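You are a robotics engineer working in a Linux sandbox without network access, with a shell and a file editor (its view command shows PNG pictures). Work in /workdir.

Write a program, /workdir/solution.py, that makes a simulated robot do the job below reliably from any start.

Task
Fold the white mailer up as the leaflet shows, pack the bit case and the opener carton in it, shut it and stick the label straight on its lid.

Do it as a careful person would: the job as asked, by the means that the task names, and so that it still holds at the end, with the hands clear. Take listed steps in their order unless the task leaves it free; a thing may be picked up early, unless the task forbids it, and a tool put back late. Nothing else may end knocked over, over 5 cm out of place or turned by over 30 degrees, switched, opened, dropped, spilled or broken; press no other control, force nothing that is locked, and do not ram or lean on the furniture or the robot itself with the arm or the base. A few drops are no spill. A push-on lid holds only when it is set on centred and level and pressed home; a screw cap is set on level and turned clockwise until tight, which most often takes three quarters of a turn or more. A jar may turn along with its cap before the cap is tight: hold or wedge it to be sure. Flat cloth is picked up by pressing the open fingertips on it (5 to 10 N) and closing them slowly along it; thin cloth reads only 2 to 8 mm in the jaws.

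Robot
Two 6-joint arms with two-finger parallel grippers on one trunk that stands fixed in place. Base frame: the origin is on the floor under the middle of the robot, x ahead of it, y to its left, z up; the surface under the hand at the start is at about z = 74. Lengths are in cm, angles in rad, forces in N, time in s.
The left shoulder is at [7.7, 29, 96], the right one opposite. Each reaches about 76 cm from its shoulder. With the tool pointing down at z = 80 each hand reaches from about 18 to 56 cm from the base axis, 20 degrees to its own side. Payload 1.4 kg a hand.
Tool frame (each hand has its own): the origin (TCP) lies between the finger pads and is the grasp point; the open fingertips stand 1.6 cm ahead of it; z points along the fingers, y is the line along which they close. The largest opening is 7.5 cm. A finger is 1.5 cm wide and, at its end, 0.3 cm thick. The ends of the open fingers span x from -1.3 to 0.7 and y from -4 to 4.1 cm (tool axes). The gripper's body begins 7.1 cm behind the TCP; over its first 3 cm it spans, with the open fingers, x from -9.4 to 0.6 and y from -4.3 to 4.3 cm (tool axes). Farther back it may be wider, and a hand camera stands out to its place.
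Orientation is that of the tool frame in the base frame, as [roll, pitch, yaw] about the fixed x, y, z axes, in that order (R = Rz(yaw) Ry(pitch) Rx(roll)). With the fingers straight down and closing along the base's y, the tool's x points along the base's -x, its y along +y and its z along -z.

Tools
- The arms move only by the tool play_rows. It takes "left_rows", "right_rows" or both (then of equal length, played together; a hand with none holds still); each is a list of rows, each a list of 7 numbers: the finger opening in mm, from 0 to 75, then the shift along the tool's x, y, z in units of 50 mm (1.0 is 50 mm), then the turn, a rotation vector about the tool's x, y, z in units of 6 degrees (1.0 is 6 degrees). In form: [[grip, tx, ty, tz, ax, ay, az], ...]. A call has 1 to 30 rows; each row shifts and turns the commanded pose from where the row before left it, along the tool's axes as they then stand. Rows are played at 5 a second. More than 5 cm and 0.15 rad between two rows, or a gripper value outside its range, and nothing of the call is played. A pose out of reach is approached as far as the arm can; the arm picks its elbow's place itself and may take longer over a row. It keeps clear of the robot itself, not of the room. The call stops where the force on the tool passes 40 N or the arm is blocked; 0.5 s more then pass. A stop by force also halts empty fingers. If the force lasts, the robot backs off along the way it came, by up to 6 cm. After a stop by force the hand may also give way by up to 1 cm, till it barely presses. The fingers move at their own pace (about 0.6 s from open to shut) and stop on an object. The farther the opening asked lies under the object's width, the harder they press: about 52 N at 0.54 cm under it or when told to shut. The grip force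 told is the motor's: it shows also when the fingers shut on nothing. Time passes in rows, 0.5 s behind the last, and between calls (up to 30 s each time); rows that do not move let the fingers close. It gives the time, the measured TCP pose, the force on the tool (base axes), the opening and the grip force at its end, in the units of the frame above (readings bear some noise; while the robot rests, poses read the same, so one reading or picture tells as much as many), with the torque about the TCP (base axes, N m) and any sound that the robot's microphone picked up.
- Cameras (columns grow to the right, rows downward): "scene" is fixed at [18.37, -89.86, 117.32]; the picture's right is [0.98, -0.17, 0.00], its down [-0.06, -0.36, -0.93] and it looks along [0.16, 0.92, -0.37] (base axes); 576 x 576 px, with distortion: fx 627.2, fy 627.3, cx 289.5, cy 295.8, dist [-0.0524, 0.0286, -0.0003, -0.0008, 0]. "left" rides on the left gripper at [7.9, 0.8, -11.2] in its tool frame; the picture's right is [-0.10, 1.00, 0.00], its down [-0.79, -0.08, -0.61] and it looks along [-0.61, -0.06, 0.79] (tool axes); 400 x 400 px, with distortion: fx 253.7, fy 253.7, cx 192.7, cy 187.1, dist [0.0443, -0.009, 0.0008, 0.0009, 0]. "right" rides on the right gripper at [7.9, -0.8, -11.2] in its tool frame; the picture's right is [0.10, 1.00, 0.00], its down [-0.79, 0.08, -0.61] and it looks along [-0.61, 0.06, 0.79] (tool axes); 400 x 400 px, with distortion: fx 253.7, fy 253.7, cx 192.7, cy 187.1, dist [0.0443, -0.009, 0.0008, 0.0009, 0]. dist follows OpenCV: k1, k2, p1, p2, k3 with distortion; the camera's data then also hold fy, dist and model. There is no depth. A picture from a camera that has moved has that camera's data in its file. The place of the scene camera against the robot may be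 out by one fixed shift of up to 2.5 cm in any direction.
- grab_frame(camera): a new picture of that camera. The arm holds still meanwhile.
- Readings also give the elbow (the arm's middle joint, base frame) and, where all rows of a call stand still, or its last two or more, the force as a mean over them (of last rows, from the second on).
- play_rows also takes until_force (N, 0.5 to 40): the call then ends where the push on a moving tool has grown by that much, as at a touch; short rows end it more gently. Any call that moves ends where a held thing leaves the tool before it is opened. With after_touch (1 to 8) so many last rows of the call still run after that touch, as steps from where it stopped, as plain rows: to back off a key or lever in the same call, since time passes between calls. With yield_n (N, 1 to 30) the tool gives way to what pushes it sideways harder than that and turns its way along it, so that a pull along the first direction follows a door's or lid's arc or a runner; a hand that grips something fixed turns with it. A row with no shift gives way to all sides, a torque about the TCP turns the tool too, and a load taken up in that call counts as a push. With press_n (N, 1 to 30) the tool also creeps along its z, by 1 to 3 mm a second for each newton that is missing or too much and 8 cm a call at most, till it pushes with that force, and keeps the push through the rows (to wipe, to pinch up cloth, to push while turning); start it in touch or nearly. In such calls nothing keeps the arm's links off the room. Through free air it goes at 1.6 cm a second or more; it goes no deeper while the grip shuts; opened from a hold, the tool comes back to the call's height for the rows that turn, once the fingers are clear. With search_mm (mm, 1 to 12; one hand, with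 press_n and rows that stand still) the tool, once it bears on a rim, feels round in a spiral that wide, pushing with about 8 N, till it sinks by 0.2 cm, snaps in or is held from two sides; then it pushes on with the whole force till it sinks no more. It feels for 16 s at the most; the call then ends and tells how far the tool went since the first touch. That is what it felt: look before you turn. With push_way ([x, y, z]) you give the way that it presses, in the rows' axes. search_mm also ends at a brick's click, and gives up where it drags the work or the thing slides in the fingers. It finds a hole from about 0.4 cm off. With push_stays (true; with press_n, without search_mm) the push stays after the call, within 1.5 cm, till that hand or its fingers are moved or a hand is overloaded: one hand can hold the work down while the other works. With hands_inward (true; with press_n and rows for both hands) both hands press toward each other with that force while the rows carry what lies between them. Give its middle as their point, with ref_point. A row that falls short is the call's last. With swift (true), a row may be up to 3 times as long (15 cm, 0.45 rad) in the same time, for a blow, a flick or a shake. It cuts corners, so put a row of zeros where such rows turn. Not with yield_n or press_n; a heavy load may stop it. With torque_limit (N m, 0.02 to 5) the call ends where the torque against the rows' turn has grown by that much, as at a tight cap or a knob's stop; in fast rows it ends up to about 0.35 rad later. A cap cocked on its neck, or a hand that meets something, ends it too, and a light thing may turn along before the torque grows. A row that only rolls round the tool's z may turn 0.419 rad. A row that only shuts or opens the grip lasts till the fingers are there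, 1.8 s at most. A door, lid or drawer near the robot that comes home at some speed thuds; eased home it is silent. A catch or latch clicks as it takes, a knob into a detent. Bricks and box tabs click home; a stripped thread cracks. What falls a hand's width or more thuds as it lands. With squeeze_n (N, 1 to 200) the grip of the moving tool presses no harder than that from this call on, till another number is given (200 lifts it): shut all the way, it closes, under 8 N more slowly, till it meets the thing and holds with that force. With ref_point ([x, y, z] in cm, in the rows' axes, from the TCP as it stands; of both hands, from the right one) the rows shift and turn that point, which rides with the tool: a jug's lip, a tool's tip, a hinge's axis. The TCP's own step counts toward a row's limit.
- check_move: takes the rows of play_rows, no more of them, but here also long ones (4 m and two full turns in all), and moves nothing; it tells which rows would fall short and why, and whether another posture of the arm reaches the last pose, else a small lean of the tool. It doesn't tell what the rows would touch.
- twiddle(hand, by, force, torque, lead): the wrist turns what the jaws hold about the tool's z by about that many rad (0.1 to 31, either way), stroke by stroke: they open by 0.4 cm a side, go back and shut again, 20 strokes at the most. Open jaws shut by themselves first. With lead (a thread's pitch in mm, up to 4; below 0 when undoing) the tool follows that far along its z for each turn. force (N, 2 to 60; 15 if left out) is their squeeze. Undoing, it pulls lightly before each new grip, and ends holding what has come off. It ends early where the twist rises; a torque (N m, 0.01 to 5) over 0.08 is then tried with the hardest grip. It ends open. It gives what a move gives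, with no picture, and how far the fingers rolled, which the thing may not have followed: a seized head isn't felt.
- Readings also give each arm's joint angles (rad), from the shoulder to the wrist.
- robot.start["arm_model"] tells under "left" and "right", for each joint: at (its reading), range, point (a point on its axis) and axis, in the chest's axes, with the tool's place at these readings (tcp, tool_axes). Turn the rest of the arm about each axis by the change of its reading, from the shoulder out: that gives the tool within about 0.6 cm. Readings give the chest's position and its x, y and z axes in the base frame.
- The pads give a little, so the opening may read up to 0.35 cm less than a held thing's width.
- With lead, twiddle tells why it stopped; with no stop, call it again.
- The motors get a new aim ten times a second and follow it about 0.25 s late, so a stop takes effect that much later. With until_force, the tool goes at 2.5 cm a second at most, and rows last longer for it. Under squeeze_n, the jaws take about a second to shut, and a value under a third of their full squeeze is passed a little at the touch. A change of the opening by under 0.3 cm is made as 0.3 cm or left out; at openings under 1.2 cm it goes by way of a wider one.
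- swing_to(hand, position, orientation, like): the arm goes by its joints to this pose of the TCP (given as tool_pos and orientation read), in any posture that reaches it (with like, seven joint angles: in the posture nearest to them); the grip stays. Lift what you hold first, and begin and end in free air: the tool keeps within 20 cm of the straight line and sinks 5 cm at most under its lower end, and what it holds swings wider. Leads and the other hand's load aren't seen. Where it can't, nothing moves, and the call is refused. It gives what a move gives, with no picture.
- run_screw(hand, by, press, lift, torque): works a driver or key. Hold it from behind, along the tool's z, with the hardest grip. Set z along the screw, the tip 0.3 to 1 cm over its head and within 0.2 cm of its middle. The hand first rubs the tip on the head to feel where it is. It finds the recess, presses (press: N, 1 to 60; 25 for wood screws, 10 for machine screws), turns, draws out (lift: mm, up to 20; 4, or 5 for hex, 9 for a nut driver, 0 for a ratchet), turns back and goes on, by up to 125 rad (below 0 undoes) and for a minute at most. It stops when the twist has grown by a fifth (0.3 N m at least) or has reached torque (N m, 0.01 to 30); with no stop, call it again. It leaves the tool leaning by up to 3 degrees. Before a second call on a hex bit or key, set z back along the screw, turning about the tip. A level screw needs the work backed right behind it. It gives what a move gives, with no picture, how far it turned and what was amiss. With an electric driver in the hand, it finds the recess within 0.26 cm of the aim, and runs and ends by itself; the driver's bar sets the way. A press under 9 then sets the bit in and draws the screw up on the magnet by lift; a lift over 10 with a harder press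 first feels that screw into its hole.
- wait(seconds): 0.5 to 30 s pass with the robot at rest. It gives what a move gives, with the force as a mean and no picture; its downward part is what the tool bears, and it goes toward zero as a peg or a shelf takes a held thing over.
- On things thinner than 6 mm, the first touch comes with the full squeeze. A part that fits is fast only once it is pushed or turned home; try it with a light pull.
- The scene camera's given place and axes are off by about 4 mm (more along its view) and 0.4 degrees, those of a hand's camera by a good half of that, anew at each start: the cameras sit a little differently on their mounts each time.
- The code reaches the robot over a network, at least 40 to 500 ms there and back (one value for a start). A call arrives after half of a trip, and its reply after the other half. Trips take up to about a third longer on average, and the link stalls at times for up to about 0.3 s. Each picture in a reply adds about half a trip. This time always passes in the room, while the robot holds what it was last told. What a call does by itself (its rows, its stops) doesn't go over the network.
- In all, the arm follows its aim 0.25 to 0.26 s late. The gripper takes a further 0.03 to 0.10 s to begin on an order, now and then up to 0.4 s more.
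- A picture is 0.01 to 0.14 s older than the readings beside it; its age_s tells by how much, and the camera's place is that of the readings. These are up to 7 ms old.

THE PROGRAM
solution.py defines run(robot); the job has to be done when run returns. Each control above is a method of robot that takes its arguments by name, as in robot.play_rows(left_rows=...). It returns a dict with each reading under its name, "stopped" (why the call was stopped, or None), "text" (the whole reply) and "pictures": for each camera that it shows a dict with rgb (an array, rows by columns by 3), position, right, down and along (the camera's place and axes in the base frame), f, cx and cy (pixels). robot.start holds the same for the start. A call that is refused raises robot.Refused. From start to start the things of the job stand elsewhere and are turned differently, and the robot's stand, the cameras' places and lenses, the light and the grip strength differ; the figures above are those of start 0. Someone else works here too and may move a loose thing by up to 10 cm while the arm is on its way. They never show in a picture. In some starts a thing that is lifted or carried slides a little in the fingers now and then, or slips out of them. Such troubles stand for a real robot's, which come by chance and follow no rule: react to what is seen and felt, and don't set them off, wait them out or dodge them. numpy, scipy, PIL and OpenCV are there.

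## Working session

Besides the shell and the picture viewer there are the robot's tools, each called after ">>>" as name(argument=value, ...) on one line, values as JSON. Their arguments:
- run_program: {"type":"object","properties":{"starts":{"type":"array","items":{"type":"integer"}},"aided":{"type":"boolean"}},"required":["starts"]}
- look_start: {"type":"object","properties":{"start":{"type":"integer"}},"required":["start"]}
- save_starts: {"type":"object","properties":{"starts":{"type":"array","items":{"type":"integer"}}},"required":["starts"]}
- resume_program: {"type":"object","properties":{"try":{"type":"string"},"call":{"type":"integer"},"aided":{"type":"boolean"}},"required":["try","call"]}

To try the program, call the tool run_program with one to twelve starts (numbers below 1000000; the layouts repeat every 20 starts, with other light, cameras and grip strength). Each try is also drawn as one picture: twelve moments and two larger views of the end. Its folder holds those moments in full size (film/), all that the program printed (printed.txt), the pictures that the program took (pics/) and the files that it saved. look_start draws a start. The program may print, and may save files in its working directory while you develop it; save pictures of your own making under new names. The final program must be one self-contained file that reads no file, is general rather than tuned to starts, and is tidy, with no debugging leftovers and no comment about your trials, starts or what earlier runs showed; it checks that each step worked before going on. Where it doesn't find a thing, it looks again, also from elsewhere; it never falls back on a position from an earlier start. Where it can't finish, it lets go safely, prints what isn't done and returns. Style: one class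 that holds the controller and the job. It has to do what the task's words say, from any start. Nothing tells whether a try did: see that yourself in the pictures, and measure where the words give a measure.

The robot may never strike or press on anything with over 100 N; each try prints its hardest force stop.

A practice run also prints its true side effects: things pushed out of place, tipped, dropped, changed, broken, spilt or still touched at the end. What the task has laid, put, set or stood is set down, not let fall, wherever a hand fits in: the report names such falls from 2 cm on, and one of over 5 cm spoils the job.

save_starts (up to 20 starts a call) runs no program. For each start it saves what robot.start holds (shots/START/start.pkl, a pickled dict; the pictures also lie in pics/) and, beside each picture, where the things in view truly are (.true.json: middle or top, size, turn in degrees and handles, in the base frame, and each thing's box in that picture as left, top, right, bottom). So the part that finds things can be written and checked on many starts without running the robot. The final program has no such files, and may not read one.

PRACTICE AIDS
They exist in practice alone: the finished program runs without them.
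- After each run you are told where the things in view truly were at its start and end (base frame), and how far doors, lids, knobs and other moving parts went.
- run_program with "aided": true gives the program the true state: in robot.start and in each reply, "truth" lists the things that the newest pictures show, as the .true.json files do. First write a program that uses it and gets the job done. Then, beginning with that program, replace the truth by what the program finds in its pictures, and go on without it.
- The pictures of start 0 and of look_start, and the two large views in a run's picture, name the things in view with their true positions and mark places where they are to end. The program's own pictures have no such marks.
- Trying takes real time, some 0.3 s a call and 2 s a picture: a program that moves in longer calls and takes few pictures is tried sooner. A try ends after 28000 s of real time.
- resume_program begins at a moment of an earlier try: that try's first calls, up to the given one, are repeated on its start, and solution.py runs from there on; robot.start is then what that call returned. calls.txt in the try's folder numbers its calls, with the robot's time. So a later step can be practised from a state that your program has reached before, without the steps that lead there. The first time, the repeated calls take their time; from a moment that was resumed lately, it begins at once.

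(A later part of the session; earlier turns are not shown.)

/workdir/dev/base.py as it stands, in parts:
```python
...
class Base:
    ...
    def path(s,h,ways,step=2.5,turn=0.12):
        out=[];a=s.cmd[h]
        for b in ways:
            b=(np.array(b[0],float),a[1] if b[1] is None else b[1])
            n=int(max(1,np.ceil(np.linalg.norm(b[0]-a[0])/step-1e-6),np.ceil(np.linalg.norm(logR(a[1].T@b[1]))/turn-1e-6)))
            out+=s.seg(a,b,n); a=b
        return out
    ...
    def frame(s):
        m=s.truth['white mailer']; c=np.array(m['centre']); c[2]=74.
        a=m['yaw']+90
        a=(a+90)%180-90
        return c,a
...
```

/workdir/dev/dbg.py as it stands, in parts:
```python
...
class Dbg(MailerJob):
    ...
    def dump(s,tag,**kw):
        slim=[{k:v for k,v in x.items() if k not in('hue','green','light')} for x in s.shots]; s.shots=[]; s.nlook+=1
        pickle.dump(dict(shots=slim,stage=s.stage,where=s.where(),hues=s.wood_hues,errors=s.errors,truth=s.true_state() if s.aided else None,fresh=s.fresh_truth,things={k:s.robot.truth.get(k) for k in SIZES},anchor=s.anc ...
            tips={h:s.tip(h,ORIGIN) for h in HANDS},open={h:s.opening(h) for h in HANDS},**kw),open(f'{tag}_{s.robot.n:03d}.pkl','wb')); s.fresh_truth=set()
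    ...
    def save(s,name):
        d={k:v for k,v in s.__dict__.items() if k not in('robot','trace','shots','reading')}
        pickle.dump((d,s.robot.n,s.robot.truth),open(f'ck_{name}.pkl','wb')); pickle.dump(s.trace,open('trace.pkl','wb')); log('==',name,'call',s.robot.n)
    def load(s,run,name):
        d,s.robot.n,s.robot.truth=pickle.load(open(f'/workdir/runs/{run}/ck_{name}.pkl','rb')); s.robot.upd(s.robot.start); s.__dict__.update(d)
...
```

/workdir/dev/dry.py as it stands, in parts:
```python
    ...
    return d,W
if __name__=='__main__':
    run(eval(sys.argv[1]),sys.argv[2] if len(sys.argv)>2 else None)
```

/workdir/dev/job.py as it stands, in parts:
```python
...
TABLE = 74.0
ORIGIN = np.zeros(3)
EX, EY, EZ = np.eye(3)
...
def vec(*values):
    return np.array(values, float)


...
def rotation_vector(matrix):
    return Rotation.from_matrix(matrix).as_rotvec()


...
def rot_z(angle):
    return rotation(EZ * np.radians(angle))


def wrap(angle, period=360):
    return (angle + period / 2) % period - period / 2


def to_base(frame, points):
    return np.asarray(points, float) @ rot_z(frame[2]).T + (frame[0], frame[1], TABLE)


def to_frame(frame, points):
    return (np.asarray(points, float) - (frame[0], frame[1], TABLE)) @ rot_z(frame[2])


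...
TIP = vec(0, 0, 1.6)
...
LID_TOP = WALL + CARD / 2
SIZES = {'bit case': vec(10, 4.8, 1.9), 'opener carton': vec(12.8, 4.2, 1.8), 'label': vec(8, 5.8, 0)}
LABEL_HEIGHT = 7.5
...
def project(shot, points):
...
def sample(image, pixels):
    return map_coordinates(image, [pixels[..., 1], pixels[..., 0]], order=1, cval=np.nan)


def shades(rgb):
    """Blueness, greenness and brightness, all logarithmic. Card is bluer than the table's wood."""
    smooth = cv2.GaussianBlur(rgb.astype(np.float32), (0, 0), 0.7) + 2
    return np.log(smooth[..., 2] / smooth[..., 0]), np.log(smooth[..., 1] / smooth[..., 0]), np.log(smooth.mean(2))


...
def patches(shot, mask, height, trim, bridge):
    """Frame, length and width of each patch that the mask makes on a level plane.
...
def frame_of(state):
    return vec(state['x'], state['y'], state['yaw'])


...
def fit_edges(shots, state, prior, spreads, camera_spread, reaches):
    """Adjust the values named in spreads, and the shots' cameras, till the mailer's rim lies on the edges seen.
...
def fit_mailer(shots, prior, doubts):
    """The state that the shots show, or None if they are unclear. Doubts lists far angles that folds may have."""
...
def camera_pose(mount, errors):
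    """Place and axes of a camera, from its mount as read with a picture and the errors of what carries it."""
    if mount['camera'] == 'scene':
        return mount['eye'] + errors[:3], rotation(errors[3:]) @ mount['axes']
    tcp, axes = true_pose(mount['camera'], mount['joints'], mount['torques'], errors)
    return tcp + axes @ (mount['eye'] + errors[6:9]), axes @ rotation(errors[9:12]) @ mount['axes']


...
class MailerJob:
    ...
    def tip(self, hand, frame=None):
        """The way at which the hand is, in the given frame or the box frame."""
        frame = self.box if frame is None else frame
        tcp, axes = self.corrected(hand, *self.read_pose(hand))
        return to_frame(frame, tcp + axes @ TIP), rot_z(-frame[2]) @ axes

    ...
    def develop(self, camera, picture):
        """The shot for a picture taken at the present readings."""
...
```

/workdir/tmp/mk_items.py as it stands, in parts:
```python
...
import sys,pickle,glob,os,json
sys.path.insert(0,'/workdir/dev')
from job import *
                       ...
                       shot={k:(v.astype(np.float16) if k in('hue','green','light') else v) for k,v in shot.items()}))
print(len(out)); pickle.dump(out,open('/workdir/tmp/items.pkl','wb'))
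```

```bash
cd /workdir && cat > tmp/it.py <<'E'
import sys,pickle
sys.path.insert(0,'/workdir/dev')
from job import *
import job
np.set_printoptions(suppress=True,precision=1,linewidth=200)
D=pickle.load(open('/workdir/tmp/items.pkl','rb'))
for d in D:
    for k in('hue','green','light'): d['shot'][k]=d['shot'][k].astype(np.float32)
def unslant(shot, frame, seen, level, thickness):
    eye = to_frame(frame, shot['eye'])
    above = eye[2] - level
    ends = np.outer((1, -1), seen / 2) - eye[:2]
    ends *= (above - thickness * (ends * [[1], [-1]] > 0)) / (above - thickness / 2)
    return vec(*to_base(frame, (*eye[:2] + ends.mean(0), 0))[:2], frame[2]), ends[0] - ends[1]
if __name__=='__main__':
  for i,d in enumerate(D):
    shot,name=d['shot'],d['name']; size=SIZES[name]; held=d['open']<5; level=d['tip'][0][2]-0.55 if held else max(d['z']-size[2]/2,0)
    mask = shot['green'] > 0.4 if name == 'bit case' else shot['green'] < -0.27
    found = patches(shot, mask & (shot['light'] > -1.8), level+size[2]/2, 3, 45)
    if not found: print(i,d['file'],'none'); continue
    f,s=max(found,key=lambda p:p[1].prod()); g,t=unslant(shot,f,s,level,size[2])
    tf=d['true'].copy(); ax=d['tip'][1][:,0]
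    if (rot_z(tf[2])[:,0]@ax)<0: tf[2]+=180
    e=lambda f: np.r_[to_frame(tf,(f[0],f[1],TABLE))[:2],wrap(f[2]-tf[2],180)]
    print(i,d['file'][:-10].replace('_start','/').replace('pics/',''),d['where'][:4],name[0],'H' if held else '-',f"tz{d['tip'][0][2]:.1f} b{d['z']-size[2]/2:.1f} t{d['tilt']}",'old',e(f),s-size[:2],'new',e(g),t-size[:2])
E
python3 tmp/it.py | sed 's/  */ /g; s/\[ /[/g'
```

```text
0 102/1/031 pick b - tz6.2 b-0.0 t0 old [-0.4 0.4 0.6] [0.7 0.3] new [-0.1 0.4 0.6] [-0.7 -0. ]
1 102/19/046 pick o - tz5.9 b0.0 t0 old [-0.5 0.5 0.2] [1.3 0.5] new [-0.1 0.4 0.2] [0. 0.3]
2 102/19/317 pick b - tz6.0 b-0.0 t0 old [-0.4 0.3 -0.5] [0.6 0.3] new [-0.1 0.2 -0.5] [-0.8 -0. ]
3 102/8/037 pick b - tz6.0 b-0.0 t0 old [-0.9 0. -0.1] [0.8 0.3] new [-0.6 0. -0.1] [-0.6 -0. ]
4 103/19/033 pick b - tz6.0 b-0.0 t0 old [-0.6 0.4 -0.2] [0.8 0.3] new [-0.3 0.3 -0.2] [-0.7 -0. ]
5 103/19/322 pick b - tz6.0 b-0.0 t0 old [-0.7 0.2 0.2] [0.6 0.3] new [-0.3 0.2 0.2] [-0.8 -0. ]
6 103/19/340 pick o - tz6.0 b0.0 t0 old [-0.7 0.2 0.1] [1.5 0.5] new [-0.3 0.2 0.1] [0.2 0.2]
7 103/2/033 pick b - tz5.9 b-0.0 t0 old [-0.6 0.2 0.5] [0.8 0.3] new [-0.3 0.2 0.5] [-0.8 -0.1]
8 104/1/024 clea b - tz20.5 b-0.0 t0 old [-0.7 0.5 0.1] [-0.9 0.2] new [-0.5 0.6 0.1] [-1.5 -0.3]
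9 104/1/028 clea b - tz20.3 b-0.0 t0 old [-0.4 0.5 -0.1] [-0.3 0.2] new [-0.3 0.6 -0.1] [-0.9 -0.3]
10 104/1/033 pick b - tz11.4 b-0.0 t0 old [0.1 0.5 0.6] [0.5 0.3] new [0.1 0.5 0.6] [0.1 0.1]
11 104/1/364 pick b - tz5.9 b-0.0 t0 old [-0.5 0.2 0.6] [1. 0.3] new [-0.1 0.2 0.6] [-0.4 -0.1]
12 104/1/380 pick o - tz11.7 b0.0 t0 old [-0.1 0.1 0.1] [1.2 0.5] new [0.2 0.1 0.1] [-0. 0.3]
13 104/1/382 pick o - tz6.0 b0.0 t0 old [-0.3 0.2 -0. ] [1. 0.5] new [0.1 0.2 -0. ] [-0.3 0.2]
14 104/2/047 pick o - tz12.4 b0.0 t0 old [-0.3 -0.1 0.1] [0.8 0.6] new [-0. 0. 0.1] [0.1 0.2]
15 104/5/033 pick b - tz11.7 b-0.0 t0 old [0.1 0.2 1. ] [0.4 0.3] new [0.2 0.1 1. ] [0. 0.1]
16 104/5/035 pick b - tz6.0 b-0.0 t0 old [-0.5 0.1 0.9] [0.6 0.3] new [-0.2 0.1 0.9] [-0.3 0.1]
17 104/8/027 clea b - tz21.6 b-0.0 t0 old [-0.4 -0.1 0.2] [0.3 0.2] new [-0.3 -0.1 0.2] [0. -0.3]
18 104/8/030 clea b - tz11.9 b-0.0 t0 old [-0.3 0.1 0.5] [0.4 0.3] new [-0.3 0.2 0.5] [0. 0.1]
19 104/8/054 pick o - tz5.9 b0.0 t0 old [-0.4 0.3 0.1] [1.6 0.5] new [0. 0.3 0.1] [0.2 0.2]
20 104/8/360 pick b - tz5.9 b-0.0 t0 old [-0.4 0.2 1.1] [0.9 0.2] new [-0.1 0.1 1.1] [-0.6 -0.1]
21 104/8/382 pick b - tz5.9 b-0.0 t0 old [4.9 2.5 -88.9] [-5. 0.1] new [5.1 2.3 -88.9] [-5.4 -0.7]
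22 104/8/388 pick b - tz6.0 b-0.0 t0 old [-0.6 0.2 0.1] [0.6 0.2] new [-0.2 0.2 0.1] [-0.8 -0.1]
23 104/8/407 pick o - tz5.8 b0.0 t0 old [-0.5 0.1 0.1] [1.4 0.5] new [-0.1 0.1 0.1] [0. 0.2]
24 111/10/029 clea b - tz21.6 b-0.0 t0 old [0.1 0.2 -1.1] [0.3 0.3] new [0.2 0.1 -1.1] [-0.1 0.1]
25 111/10/040 pick o - tz0.8 b0.0 t0 old [-0.6 0.2 0.8] [2. 0.6] new [0.1 0.1 0.8] [-0.1 0.1]
26 111/13/052 pick o - tz11.7 b0.0 t0 old [0.2 0.2 0.6] [0.7 0.5] new [0.3 0.2 0.6] [0.2 0.3]
27 111/14/030 clea b - tz11.8 b-0.0 t0 old [0. 0.5 0.1] [0.3 0.2] new [0.1 0.5 0.1] [-0.1 -0. ]
28 111/14/047 clea o H tz3.5 b2.8 t1 old [-0.4 0.3 -0.1] [1.9 0.8] new [0.2 0.2 -0.1] [-0.2 0.4]
29 111/17/045 clea b H tz3.6 b3.0 t1 old [0.1 0.4 0.2] [0.6 0.4] new [0.5 0.4 0.2] [-0.2 0. ]
30 111/7/026 clea b - tz11.7 b-0.0 t0 old [0.5 0.3 0.1] [0.4 0.3] new [0.5 0.3 0.1] [-0. 0.1]
31 111/7/031 clea o - tz12.0 b0.0 t0 old [0.6 0. 0.5] [0.6 0.5] new [0.7 -0.1 0.5] [0.1 0.1]
32 111/7/034 pick b - tz11.5 b-0.0 t0 old [0.3 0.3 -0.8] [0.4 0.3] new [0.3 0.2 -0.8] [-0. 0.1]
33 111/7/044 clea b H tz3.8 b3.0 t1 old [-0.5 0.6 0.4] [1.3 0.4] new [0.1 0.5 0.4] [-0.8 -0.1]
34 111/7/060 clea o H tz3.3 b2.4 t1 old [-0.7 0.8 0.4] [1.8 1. ] new [-0.1 0.7 0.4] [-0.2 0.5]
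35 111/9/044 clea b H tz3.6 b2.6 t0 old [-0.4 0.1 -0.5] [1. 0.2] new [0.1 0. -0.5] [-1.1 -0.3]
36 111/9/060 clea o H tz3.5 b2.6 t1 old [-0.7 0.3 -0.5] [1.5 0.9] new [-0.1 0.2 -0.5] [-0.5 0.4]
37 120/10/032 clea o - tz11.8 b0.0 t0 old [0.2 0.1 0.6] [0.6 0.4] new [0.2 0.2 0.6] [0.1 0.3]
38 120/13/028 clea b - tz11.7 b-0.0 t0 old [0.2 0.3 -0.5] [0.5 0.4] new [0.2 0.3 -0.5] [0.1 0.2]
39 120/13/036 pick b - tz11.6 b-0.0 t0 old [0.2 0.3 -0.2] [0.4 0.3] new [0.2 0.3 -0.2] [0. 0.1]
40 120/13/038 pick b - tz3.3 b-0.0 t0 old [-0.1 0.3 -0.4] [0.6 0.3] new [0.2 0.2 -0.4] [-0.1 0. ]
41 120/13/040 pick b - tz0.8 b-0.0 t0 old [-0.2 0.3 -0.7] [0.7 0.4] new [0.2 0.2 -0.7] [-0. 0.1]
42 120/13/045 clea b H tz3.4 b2.5 t1 old [0. 0.2 0.6] [0.5 0.3] new [0.4 0.1 0.6] [-0.2 -0.1]
43 120/13/051 pick o - tz11.8 b0.0 t0 old [0.2 0.2 0.7] [0.7 0.5] new [0.3 0.2 0.7] [0.2 0.3]
44 120/13/054 pick o - tz3.4 b0.0 t0 old [-0.4 0.2 0.5] [1.6 0.5] new [0.1 0.1 0.5] [0. 0.2]
45 120/13/056 pick o - tz0.6 b0.0 t0 old [-0.5 0.2 0.2] [2. 0.6] new [0.2 0.2 0.2] [-0. 0.2]
46 120/13/381 pick b - tz3.3 b-0.0 t0 old [-0.5 0.1 0.3] [1.1 0.3] new [-0.1 0.1 0.3] [-0.6 -0.1]
47 120/13/383 pick b - tz0.8 b-0.0 t0 old [-0.3 0.1 0.3] [1.1 0.3] new [0.2 0. 0.3] [-1. -0.2]
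48 120/13/400 pick o - tz12.1 b0.0 t0 old [-0.4 0. -0.7] [0.4 0.5] new [-0.2 -0. -0.7] [-0.3 0.3]
49 120/13/402 pick o - tz3.6 b0.0 t0 old [-0.5 0. -0.7] [1.2 0.5] new [-0. -0.1 -0.7] [-0.3 0.2]
50 120/13/404 pick o - tz0.5 b0.0 t0 old [-0.7 1. -0.7] [1.9 2.2] new [-0. 0.8 -0.7] [-0.1 1.6]
51 120/9/026 clea b - tz11.7 b-0.0 t0 old [-0.1 0.4 -0.3] [0.4 0.2] new [-0.1 0.4 -0.3] [-0. 0.]
52 120/9/034 pick b - tz11.3 b-0.0 t0 old [-0.1 0.3 -0.6] [0.4 0.3] new [-0. 0.3 -0.6] [-0. 0.1]
53 120/9/046 clea b - tz11.6 b-0.0 t0 old [0. 0.1 0. ] [0.4 0.3] new [-0. 0.1 0. ] [0. 0.1]
54 120/9/051 pick b - tz11.6 b-0.0 t0 old [-0.1 0.2 0. ] [0.4 0.3] new [-0. 0.2 0. ] [0. 0.1]
55 120/9/053 pick b - tz3.4 b-0.0 t0 old [-0.2 0.1 0. ] [0.5 0.3] new [0.1 0.1 0. ] [-0.1 0. ]
56 120/9/055 pick b - tz0.8 b-0.0 t0 old [-0.3 0.1 -0.4] [0.6 0.4] new [0.1 0. -0.4] [-0.1 0. ]
57 120/9/060 clea b H tz3.6 b2.8 t1 old [-0.3 0.1 -0.5] [0.4 0.3] new [0. 0. -0.5] [-0.3 -0.1]
58 120/9/069 pick o - tz3.3 b0.0 t0 old [-0.5 0.4 0.3] [1.7 0.5] new [0. 0.3 0.3] [0.1 0.2]
59 120/9/076 clea o H tz3.7 b2.9 t0 old [-0.8 0.3 -0.9] [1.7 0.6] new [-0.1 0.2 -0.9] [-0.3 0.1]
60 120/9/397 pick b - tz0.7 b-0.0 t0 old [-0.3 0.2 -0.1] [1.2 0.3] new [0.2 0.1 -0.1] [-0.9 -0.2]
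61 120/9/416 pick o - tz3.4 b0.0 t0 old [-0.4 -0.1 0.9] [1.4 0.4] new [0.1 -0.1 0.9] [-0.1 0.1]
62 120/9/418 pick o - tz0.6 b0.0 t0 old [-0.5 0. 0.9] [1.8 0.6] new [0.2 -0. 0.9] [-0.2 0.2]
```

```bash
cd /workdir && python3 - <<'E'
import sys,pickle
sys.path.insert(0,'/workdir/dev')
from job import *
from PIL import Image
W=Image.new('RGB',(1200,800))
for i,n in enumerate(('392','394','396')):
    rgb=np.array(Image.open(f'runs/120_start14/pics/{n}_left.png').convert('RGB')); h,g,l=shades(rgb)
    g-=np.median(g[:100]); h-=np.median(h[:100]); l-=np.median(l[:100])
    W.paste(Image.fromarray(rgb),(i*400,0))
    v=np.zeros_like(rgb); v[...,1]=(g>0.4)*255; v[...,0]=(g>0.25)*255; v[...,2]=(h>0.25)*255
    W.paste(Image.fromarray(v),(i*400,400))
W.save('tmp/v.png')
E
```

```text
(no output)
```

View /workdir/tmp/v.png

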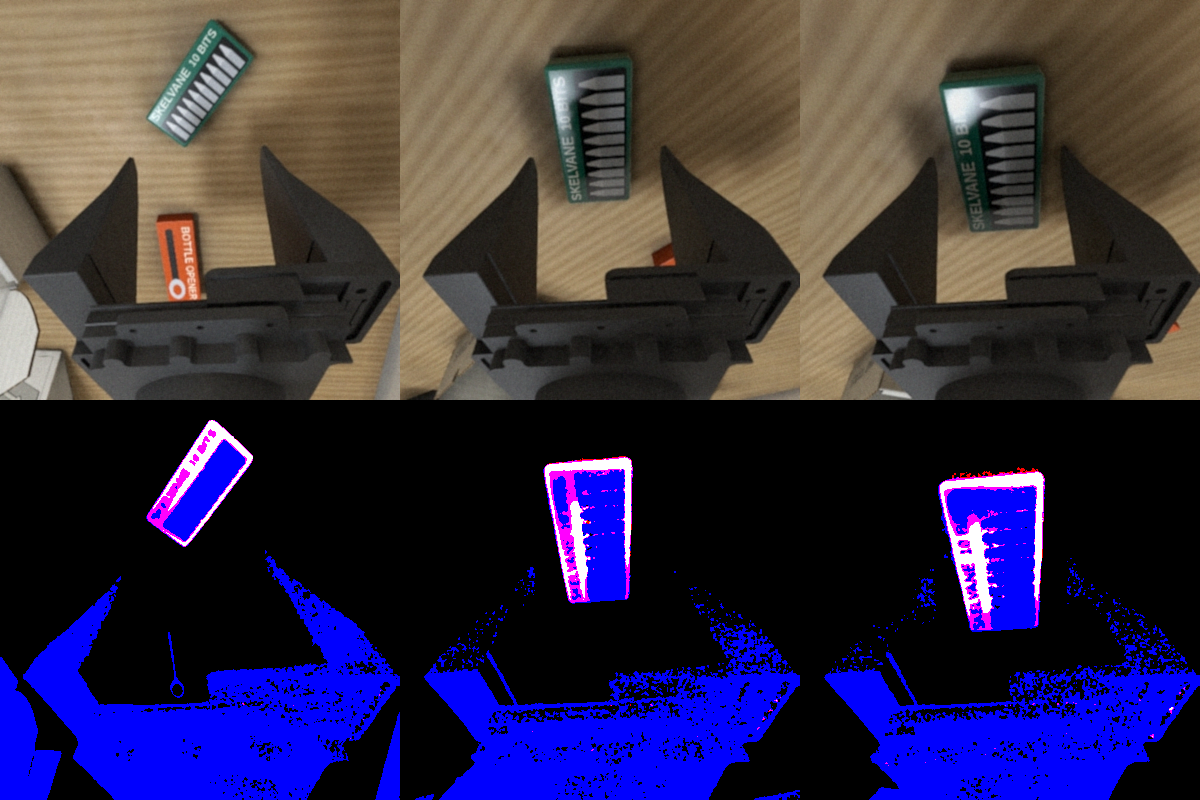

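```bash
cd /workdir && cat > tmp/mk_items.py <<'E'
"""collect left-camera pictures of items with truth"""
import sys,pickle,glob,os,json
sys.path.insert(0,'/workdir/dev')
from job import *
from PIL import Image
out=[]
for d in sorted(sum([glob.glob(f'/workdir/runs/{r}_start*') for r in sys.argv[1:]],[])):
    if not os.path.exists(d+'/trace.pkl'): continue
    T0=pickle.load(open(d+'/trace.pkl','rb')); T=[t for t in T0 if t['stage'] in('clear','case','carton')]
    if not T: continue
    cks={s:pickle.load(open(d+f"/ck_{s}.pkl",'rb'))[0] for s in {t['stage'] for t in T}}
    m=[s[0] for s in list(cks.values())[0]['sightings'] if s[0]['camera']=='left'][0]
    last=-1
    for f in sorted(glob.glob(d+'/pics/*_left.json')):
        j=json.load(open(f)); u,_,v=np.linalg.svd(np.c_[j['right'],j['down'],j['along']]); ax=u@v@m['axes'].T; tcp=vec(*j['position'])-ax@m['eye']
        near=[t for t in T if t['n']>last and np.linalg.norm(vec(*t['reading']['left_tool_pos'])-tcp)<0.4 and np.linalg.norm(rotation_vector(Rotation.from_euler('xyz',t['reading']['left_orientation']).as_matrix().T@ax))<0.03 and t['where'].split(':')[0] in('pick','pack','clear_table','set_down') ]
        if not near: continue
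        t=near[0]; last=t['n']; ck=cks[t['stage']]
        if t['open']['left']>7 and t['tips']['left'][0][2]<1.5: pass
        nxt=[x for x in T0 if x['n']>t['n']][:1]
        r=dict(t['reading'],left_tool_pos=tcp,left_orientation=Rotation.from_matrix(ax).as_euler('xyz'))
        J=MailerJob.__new__(MailerJob); J.__dict__.update(ck); J.reading=r
        shot=J.develop('left',dict(j,rgb=np.array(Image.open(f[:-5]+'.png').convert('RGB')))); A=ck['anchor']; tip=J.tip('left',ORIGIN)
        for k,v in t['things'].items():
            if k=='label': continue
            c=to_base(A[1],to_frame(A[0],v['centre']))
            if np.linalg.norm(c[:2]-tip[0][:2])>5: continue
            out.append(dict(file=f[14:],where=t['where'],stage=t['stage'],name=k,true=vec(*c[:2],v['yaw']+A[1][2]-A[0][2]),z=c[2]-TABLE,tilt=v.get('tilt'),tip=tip,open=t['open']['left'],
               shot={k:(v.astype(np.float16) if k in('hue','green','light') else v) for k,v in shot.items()}))
print(len(out)); pickle.dump(out,open('/workdir/tmp/items.pkl','wb'))
E
python3 tmp/mk_items.py 103 104 111 120; cat > tmp/it2.py <<'E'
from it import *
rows={}
for i,d in enumerate(D):
    shot,name=d['shot'],d['name']; size=SIZES[name]; held=d['open']<5; level=max(d['z']-size[2]/2,0)
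    t=f"{i} {d['file'][:-10].replace('_start','/').replace('pics/','')} {d['where'][:4]} {name[0]} {'H' if held else '-'} tz{d['tip'][0][2]:.1f} b{level:.1f}"; bad=False
    for th in (0.4,0.33,0.28) if name=='bit case' else (-0.27,):
        mask = shot['green'] > th if name == 'bit case' else shot['green'] < th
        found = patches(shot, mask & (shot['light'] > -1.8), level+size[2]/2, 3, 45)
        if not found: t+=' none'; continue
        g,s=min((unslant(shot,f,s,level,size[2]) for f,s in found),key=lambda p:np.abs(p[1]-size[:2]).max())
        tf=d['true'].copy(); ax=d['tip'][1][:,0]
        if (rot_z(tf[2])[:,0]@ax)<0: tf[2]+=180
        e=np.r_[to_frame(tf,(g[0],g[1],TABLE))[:2],wrap(g[2]-tf[2],180)]
        t+=f' | {e} {s-size[:2]}'; rows.setdefault((name,th),[]).append(np.r_[e,s-size[:2]]); bad|=np.abs(s-size[:2]).max()>0.8 or np.abs(e[:2]).max()>0.6
    if bad or (held and d['tip'][0][2]>8): print(t)
for k,v in rows.items(): print(k,len(v),np.median(v,0).round(2).tolist(),np.percentile(np.abs(v),85,0).round(2).tolist())
E
cd tmp && python3 it2.py | sed 's/  */ /g; s/\[ /[/g'
```

```text
188
7 103/2/042 set_ b H tz1.5 b0.0 | [0.8 0.3 0.6] [-1.5 -0.3] | [0.9 0.3 0.2] [-1.1 -0.3] | [0.9 0.3 0.2] [-1. -0.3]
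10 104/1/024 clea b - tz20.5 b0.0 | [-0.5 0.6 0.1] [-1.5 -0.3] | [-0.5 0.5 0.1] [-1.3 -0.2] | [-0.5 0.5 0.1] [-1.3 -0.2]
11 104/1/026 clea b - tz11.6 b0.0 | [0.1 0.6 -0.1] [0. 0.1] | [0.1 0.6 0.4] [0.1 0.1] | [0.1 0.6 0.2] [0.1 0.2]
12 104/1/028 clea b - tz20.3 b0.0 | [-0.3 0.6 -0.1] [-0.9 -0.3] | [-0.3 0.6 0.1] [-0.9 -0.2] | [-0.3 0.6 0.2] [-0.8 -0.1]
16 104/1/047 clea b - tz11.7 b0.0 | [0.2 0.6 0.9] [0.1 0.1] | [0.2 0.6 0.9] [0.1 0.1] | [0.2 0.6 0.9] [0.1 0.2]
22 104/1/372 pack b H tz9.8 b9.3 none none | [5.1 -0.2 0.3] [-5.6 -2.4]
25 104/1/390 pack b H tz9.8 b0.3 none none none
26 104/1/390 pack o H tz9.8 b8.8 | [3.7 -0.3 0.5] [-6. -1.5]
30 104/2/036 pick b - tz5.9 b0.0 | [-0.2 0.2 0.6] [-0.8 -0.1] | [-0.1 0.2 0.2] [-0.5 -0. ] | [0. 0.2 0.5] [-0.3 -0. ]
32 104/2/049 pick o - tz5.9 b0.0 | [-0.7 0.1 -0. ] [0. 0.2]
49 104/8/397 set_ b - tz10.0 b0.3 | [-0.6 -0.1 -0.5] [-0.6 -0. ] | [-0.6 -0.1 -0.5] [-0.5 0.1] | [-0.6 -0.1 -0.1] [-0.4 0.2]
63 111/13/045 clea b H tz3.5 b2.6 | [0.3 0.1 -0.3] [0. 0.1] | [0.3 0.1 -0.3] [0. 0.1] | [0.3 0.4 -0.3] [0. 1.]
67 111/13/062 clea o H tz3.6 b2.6 | [-0.1 0.6 -0.5] [0.4 1.1]
87 111/7/031 clea o - tz12.0 b0.0 | [0.7 -0.1 0.5] [0.1 0.1]
95 111/7/060 clea o H tz3.3 b2.4 | [-0.5 0.7 0.4] [0.3 0.6]
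100 111/9/039 pick b - tz0.8 b0.0 | [0.1 0.1 0.1] [-0.9 -0.1] | [0. 0.2 -0.2] [-0.7 -0.1] | [0. 0.2 -1. ] [-0.6 -0. ]
116 120/10/351 pack b H tz9.7 b9.1 | [-0.1 0.1 -0.1] [-0.3 -0. ] | [-0.2 0.1 -0.3] [-0.3 0. ] | [-0.2 -0. 1.9] [-0.1 0.2]
121 120/10/372 pack b H tz9.5 b0.3 none none none
122 120/10/372 pack o H tz9.5 b8.9 | [-0.3 0.1 0.9] [0.2 0.3]
124 120/10/376 set_ o - tz9.7 b2.2 | [-0.8 0. -0.5] [-0.7 0.2]
130 120/13/045 clea b H tz3.4 b2.5 | [0.3 0.1 0.6] [0.1 0.1] | [0.3 0.1 0.6] [0.1 0.1] | [0.3 0.3 0.6] [0.1 1.2]
138 120/13/383 pick b - tz0.8 b0.0 | [0.2 0. 0.3] [-1. -0.2] | [0. -0. 0.3] [-0.5 -0.1] | [-0. 0. 0.3] [-0.4 0. ]
139 120/13/387 pack b H tz10.0 b9.6 | [-0.1 -0.2 0.7] [-0.3 -0. ] | [-0.1 -0.2 0.5] [-0.3 -0. ] | [-0.1 -0.2 0.8] [-0.2 0.1]
143 120/13/404 pick o - tz0.5 b0.0 | [-0. 0.8 -0.7] [-0.1 1.6]
144 120/13/408 pack b H tz9.6 b0.3 none none none
145 120/13/408 pack o H tz9.6 b9.3 | [-0.2 -0. -0.4] [0.1 0.3]
147 120/13/412 set_ o - tz9.7 b2.2 | [-0.8 -0.2 -0.4] [-0.9 0.3]
155 120/14/394 pick b - tz3.5 b0.0 | [0.5 0.4 -0.2] [-1.7 -0.1] | [0. 0.4 -0.1] [-0.8 -0. ] | [0. 0.4 -0.1] [-0.6 0. ]
156 120/14/396 pick b - tz0.6 b0.0 | [0.7 0.4 -0.2] [-2.4 -0.1] | [0.5 0.4 -0.1] [-1.8 -0.1] | [0. 0.4 -0.7] [-0.9 -0. ]
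158 120/14/413 pick b - tz3.2 b0.0 | [0.6 0.4 -1.1] [-2. -0.1] | [0.1 0.4 -0.1] [-0.9 -0.1] | [-0. 0.4 -0.3] [-0.7 -0. ]
159 120/14/415 pick b - tz0.8 b0.0 | [0.8 0.4 0.6] [-2.5 -0.1] | [0.5 0.4 0.1] [-1.9 -0.1] | [-0. 0.4 0.2] [-0.8 -0.1]
161 120/14/434 pick b - tz0.8 b0.0 | [0.7 0.4 0.2] [-2.3 -0.1] | [0.6 0.4 0.2] [-1.9 -0.1] | [0. 0.4 0.1] [-0.8 -0.1]
162 120/14/453 pick b - tz0.8 b0.0 | [0.9 0.4 -0.1] [-2.6 -0.1] | [0.5 0.4 0.2] [-1.6 -0.1] | [0.1 0.4 -0.5] [-0.9 -0. ]
177 120/9/395 pick b - tz3.3 b0.0 | [-0. 0.1 -0.1] [-0.8 -0.2] | [0. 0.1 -0.1] [-0.5 -0.2] | [0. 0.1 -0.1] [-0.5 -0.2]
178 120/9/397 pick b - tz0.7 b0.0 | [0.2 0.1 -0.1] [-0.9 -0.2] | [0.1 0.1 -0.1] [-0.6 -0.1] | [0.1 0.1 -0.1] [-0.6 -0.1]
179 120/9/401 pack b H tz9.6 b9.1 | [-0. -0. 1.] [-0.5 -0.1] | [-0. -0. 0.2] [-0.5 -0. ] | [-0.1 -0. -0.7] [-0.4 0. ]
184 120/9/422 pack b H tz9.8 b0.3 none none none
185 120/9/422 pack o H tz9.8 b9.2 | [-0.2 -0.1 -0.1] [-0. 0.2]
187 120/9/426 set_ o - tz9.8 b2.2 | [-0.7 -0.2 -0.4] [-0.8 0.4]
('bit case', 0.4) 89 [0.09, 0.17, 0.05, -0.13, 0.01] [0.46, 0.45, 0.68, 0.8, 0.12]
('bit case', 0.33) 89 [0.04, 0.19, 0.04, -0.05, 0.07] [0.37, 0.46, 0.63, 0.57, 0.15]
('bit case', 0.28) 90 [0.03, 0.22, 0.06, -0.03, 0.1] [0.34, 0.44, 0.63, 0.54, 0.2]
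('opener carton', -0.27) 89 [0.03, 0.16, 0.19, 0.05, 0.24] [0.36, 0.32, 0.75, 0.24, 0.37]
```

```bash
cd /workdir/tmp && cat > lidscan.py <<'E'
import sys,pickle,glob,time
sys.path.insert(0,'/workdir/dev')
from job import *
import job
np.set_printoptions(suppress=True,precision=1,linewidth=200)
def load(g):
    L=pickle.load(open(g,'rb')); shots=[]
    for x in L['shots'][-3:]:
        cam=x['mount']['camera']; shot=dict(x); shot['eye'],shot['axes']=camera_pose(x['mount'],L['errors'][cam])
        hue,shot['green'],shot['light']=shades(x['rgb']); shot['hue']=hue-np.median(L['hues'][cam])
        table=(np.abs(shot['hue'])<0.12)&(shot['light']>np.log(35))
        for shade,usual in (('green',-0.2),('light',np.log(110))): shot[shade]-=np.median(shot[shade][table]) if table.sum()>500 else usual
        if cam in HANDS:
            tips=TIP+np.outer((-0.5,0.5),L['open'][cam]*EY); first,last=np.sort(project({**shot,**shot['mount']},tips)[:,0]).astype(int)
            shot['light'][262:]=shot['light'][140:,:first+8]=shot['light'][140:,last-8:]=-5
        shots.append(shot)
    return L,shots
if __name__=='__main__':
  for g in sorted(glob.glob('/workdir/runs/1*/look_*.pkl')):
    L=pickle.load(open(g,'rb'))
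    if L['stage'] not in('shut','label') or not L['truth'] or '120_start13' in g and g[-7:-4]>'440': continue
    L,shots=load(g); t=f"{g[14:-4].replace('_start','/').replace('look_','')} true {L['truth']['lid']:.0f}/{L['truth']['tuck']:.0f} got {L['result']['lid']:.0f}:"; t0=time.time()
    for lid in (44,53,62,70,77,84,91):
        st=dict(L['result'],lid=lid,tuck=np.interp(lid,[54,62,77,91],[60,105,100,88])); ss=[dict(s) for s in shots]
        out,_,m=fit_edges(ss,st,st,{'x':1,'y':1,'yaw':2.5,'lid':3},(0.15,0.005),(5,3,2))
        t+=f" {out['lid']:.0f}:{(np.abs(m)<0.7).sum()}"
    print(t,round(time.time()-t0,1))
E
python3 lidscan.py
```

```text
Traceback (most recent call last):
  File "/workdir/tmp/lidscan.py", line 22, in <module>
    L,shots=load(g); t=f"{g[14:-4].replace('_start','/').replace('look_','')} true {L['truth']['lid']:.0f}/{L['truth']['tuck']:.0f} got {L['result']['lid']:.0f}:"; t0=time.time()
                                                                                                                                         ~^^^^^^^^^^
KeyError: 'result'
```

```bash
cd /workdir/tmp && sed -i "s/    if L\['stage'\] not in('shut','label') or/    if 'result' not in L: L['result']=L['truth']\n    if 'open' not in L or 'hues' not in L or L['stage'] not in('shut','label') or/" lidscan.py && python3 lidscan.py
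```

```text
Traceback (most recent call last):
  File "/workdir/tmp/lidscan.py", line 23, in <module>
    L,shots=load(g); t=f"{g[14:-4].replace('_start','/').replace('look_','')} true {L['truth']['lid']:.0f}/{L['truth']['tuck']:.0f} got {L['result']['lid']:.0f}:"; t0=time.time()
                                                                                                                                         ~^^^^^^^^^^
KeyError: 'result'
```

```bash
cd /workdir/tmp && sed -i "s/L,shots=load(g); t=/L,shots=load(g); L.setdefault('result',L['truth']); t=/" lidscan.py && python3 lidscan.py
```

```text
103/19/346 true 19/54 got 19: 43:153 52:151 62:150 70:159 79:159 89:190 91:185 0.4
103/19/363 true 52/48 got 52: 54:222 54:222 54:210 69:216 77:214 84:218 91:218 0.4
104/1/408 true 52/50 got 53: 53:228 53:223 53:216 67:172 81:196 83:196 91:197 0.4
104/1/416 true 52/50 got 53: 52:208 52:221 53:205 67:159 82:184 83:185 91:183 0.5
104/1/431 true 53/50 got 54: 54:238 54:221 54:212 64:181 76:192 84:191 91:189 0.5
104/1/439 true 53/50 got 54: 54:230 54:213 54:212 58:181 76:179 84:183 91:183 0.5
104/1/454 true 53/50 got 54: 54:227 54:225 54:216 66:159 77:165 83:159 91:177 0.5
104/1/463 true 53/50 got 54: 53:229 53:226 54:223 64:157 81:181 82:182 91:171 0.5
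104/1/478 true 53/50 got 54: 54:236 54:235 54:230 66:172 77:189 82:191 91:190 0.5
104/8/430 true 92/87 got 92: 50:222 52:229 61:212 74:244 85:284 87:286 88:289 0.5
104/8/455 true 92/87 got 93: 50:227 52:223 62:209 75:245 86:280 88:275 88:282 0.5
104/8/478 true 92/87 got 92: 51:227 52:230 62:211 73:243 86:279 87:283 88:267 0.5
104/8/499 true 92/87 got 93: 51:227 52:233 62:210 76:242 85:267 88:265 88:270 0.5
109/1/409 true 93/87 got 92: 41:124 54:196 62:179 74:207 84:232 86:243 91:227 0.5
110/1/427 true 93/87 got 99: 40:96 58:120 61:136 71:132 79:134 89:142 91:147 0.5
110/1/447 true 91/88 got 99: 53:205 54:199 62:185 76:205 84:228 86:245 93:236 0.5
120/10/390 true 61/105 got 92: 50:237 50:223 63:245 63:242 63:240 82:265 91:268 0.4
120/10/406 true 61/105 got 92: 44:131 50:181 63:193 63:198 74:197 84:203 91:205 0.4
120/10/426 true 91/88 got 92: 46:188 50:215 62:240 73:277 83:295 87:315 89:331 0.5
120/13/429 true 42/65 got 44: 45:265 45:266 58:208 71:212 73:215 86:219 91:218 0.4
120/13/437 true 42/65 got 42: 43:238 43:240 61:216 69:217 82:214 85:223 91:216 0.4
120/9/445 true 78/100 got 92: 52:236 52:240 62:217 80:282 80:285 80:286 91:263 0.4
120/9/461 true 78/100 got 92: 41:92 53:114 70:125 71:128 80:141 80:144 91:135 0.5
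120/9/484 true 91/88 got 92: 51:229 52:228 62:225 73:253 84:288 86:304 91:309 0.5
```

```bash
cd /workdir/tmp && cat > cen.py <<'E'
from lidscan import *
def carton_ends(shots,box,level):
    ys=np.arange(-8.5,8.5,0.1); ends=[]
    points=to_base(box,np.stack(np.broadcast_arrays(np.arange(-4,4,0.1)[:,None],ys,level),-1))
    for shot in shots:
        orange=(sample(shot['green'],project(shot,points))<-0.27)
        seen=ys[orange.sum(0)>8]
        ends.append((seen.min(),seen.max()) if len(seen) else (np.nan,np.nan))
    return np.array(ends)
for g in sorted(glob.glob('/workdir/runs/1*/look_*.pkl')):
    L=pickle.load(open(g,'rb'))
    if 'open' not in L or 'hues' not in L or L['stage'] not in('wings','shut') or not L['truth'] or L['truth']['lid']>45: continue
    L,shots=load(g); st=fit_mailer(shots,L['prior'],L['doubts'] or {})
    if not st: continue
    t,m=L['anchor']; p=to_frame(frame_of(L['truth']),to_base(m,to_frame(t,L['things']['opener carton']['centre'])))
    e=carton_ends(shots,frame_of(st),3.96)
    print(g[14:-4],f"lid {L['truth']['lid']:.0f} true",p[:2],'from left',round(e[0,0]+6.4,1),'from right',round(e[1,1]-6.4,1),e.ravel())
E
python3 cen.py
```

```text
Traceback (most recent call last):
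  File "/workdir/tmp/cen.py", line 13, in <module>
    L,shots=load(g); st=fit_mailer(shots,L['prior'],L['doubts'] or {})
                                                    ~^^^^^^^^^^
KeyError: 'doubts'
```

```bash
cd /workdir/tmp && sed -i "s/L\['doubts'\] or {}/L.get('doubts') or {}/" cen.py && python3 cen.py
```

```text
103_start19/look_318 lid -26 true [0.4 0. ] from left -0.2 from right -0.2 [-6.6  4.3 -4.5  6.2 -5.9  6.6]
103_start19/look_331 lid -25 true [0.4 0.1] from left nan from right nan [ nan  nan  nan  nan -5.9  6.6]
103_start19/look_346 lid 19 true [0.2 0.1] from left 0.3 from right 0.6 [-6.1  4.5 -4.1  7.  -6.   6.9]
104_start1/look_363 lid -26 true [0.3 0.4] from left -0.3 from right -0.0 [-6.7  3.9 -4.6  6.4 -2.9  5.8]
104_start1/look_376 lid -25 true [0.2 0.6] from left nan from right nan [ nan  nan  nan  nan -2.8  6. ]
104_start1/look_391 lid 19 true [0.2 0.5] from left 0.1 from right 0.7 [-6.3  3.9 -4.1  7.1 -2.8  6.6]
104_start8/look_385 lid -30 true [ 0.5 -0.1] from left -0.5 from right -0.5 [-6.9  4.3 -4.3  5.9  0.4  4.2]
104_start8/look_398 lid -26 true [0.  0.1] from left nan from right nan [nan nan nan nan 0.4 4.9]
104_start8/look_413 lid 17 true [-0.1 -0.1] from left -0.3 from right -0.2 [-6.7  4.4 -4.1  6.2  0.5  5.2]
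120_start10/look_344 lid -27 true [0.3 1. ] from left 0.9 from right 0.7 [-5.5  4.3 -4.6  7.1 -5.4  7.4]
120_start10/look_357 lid -28 true [0.1 1.1] from left nan from right nan [ nan  nan  nan  nan -5.3  7.5]
120_start10/look_372 lid 18 true [-0.   0.9] from left 1.2 from right 1.1 [-5.2  4.4 -4.2  7.5 -5.5  7.5]
120_start13/look_383 lid -27 true [0.3 1.2] from left 0.9 from right 1.0 [-5.5  4.3 -4.5  7.4 -3.2  7. ]
120_start13/look_396 lid -25 true [0.1 1.1] from left nan from right nan [ nan  nan  nan  nan -3.1  6.9]
120_start13/look_411 lid 19 true [-0.1  1.2] from left 0.7 from right 0.8 [-5.7  4.6 -4.2  7.2 -1.4  6.9]
120_start13/look_429 lid 42 true [0.  1.7] from left nan from right nan [ nan  nan  nan  nan -1.   7.4]
120_start13/look_437 lid 42 true [0.  1.7] from left nan from right nan [ nan  nan  nan  nan -0.8  7.5]
120_start9/look_399 lid -27 true [0.3 1. ] from left 0.5 from right 0.8 [-5.9  4.3 -4.7  7.2 -2.9  7. ]
120_start9/look_412 lid -25 true [-0.3  1.2] from left nan from right nan [ nan  nan  nan  nan -1.9  7.3]
120_start9/look_427 lid 17 true [-0.3 -1.9] from left -2.1 from right -1.9 [-8.5  4.6 -4.3  4.5 -2.9  4.7]
```

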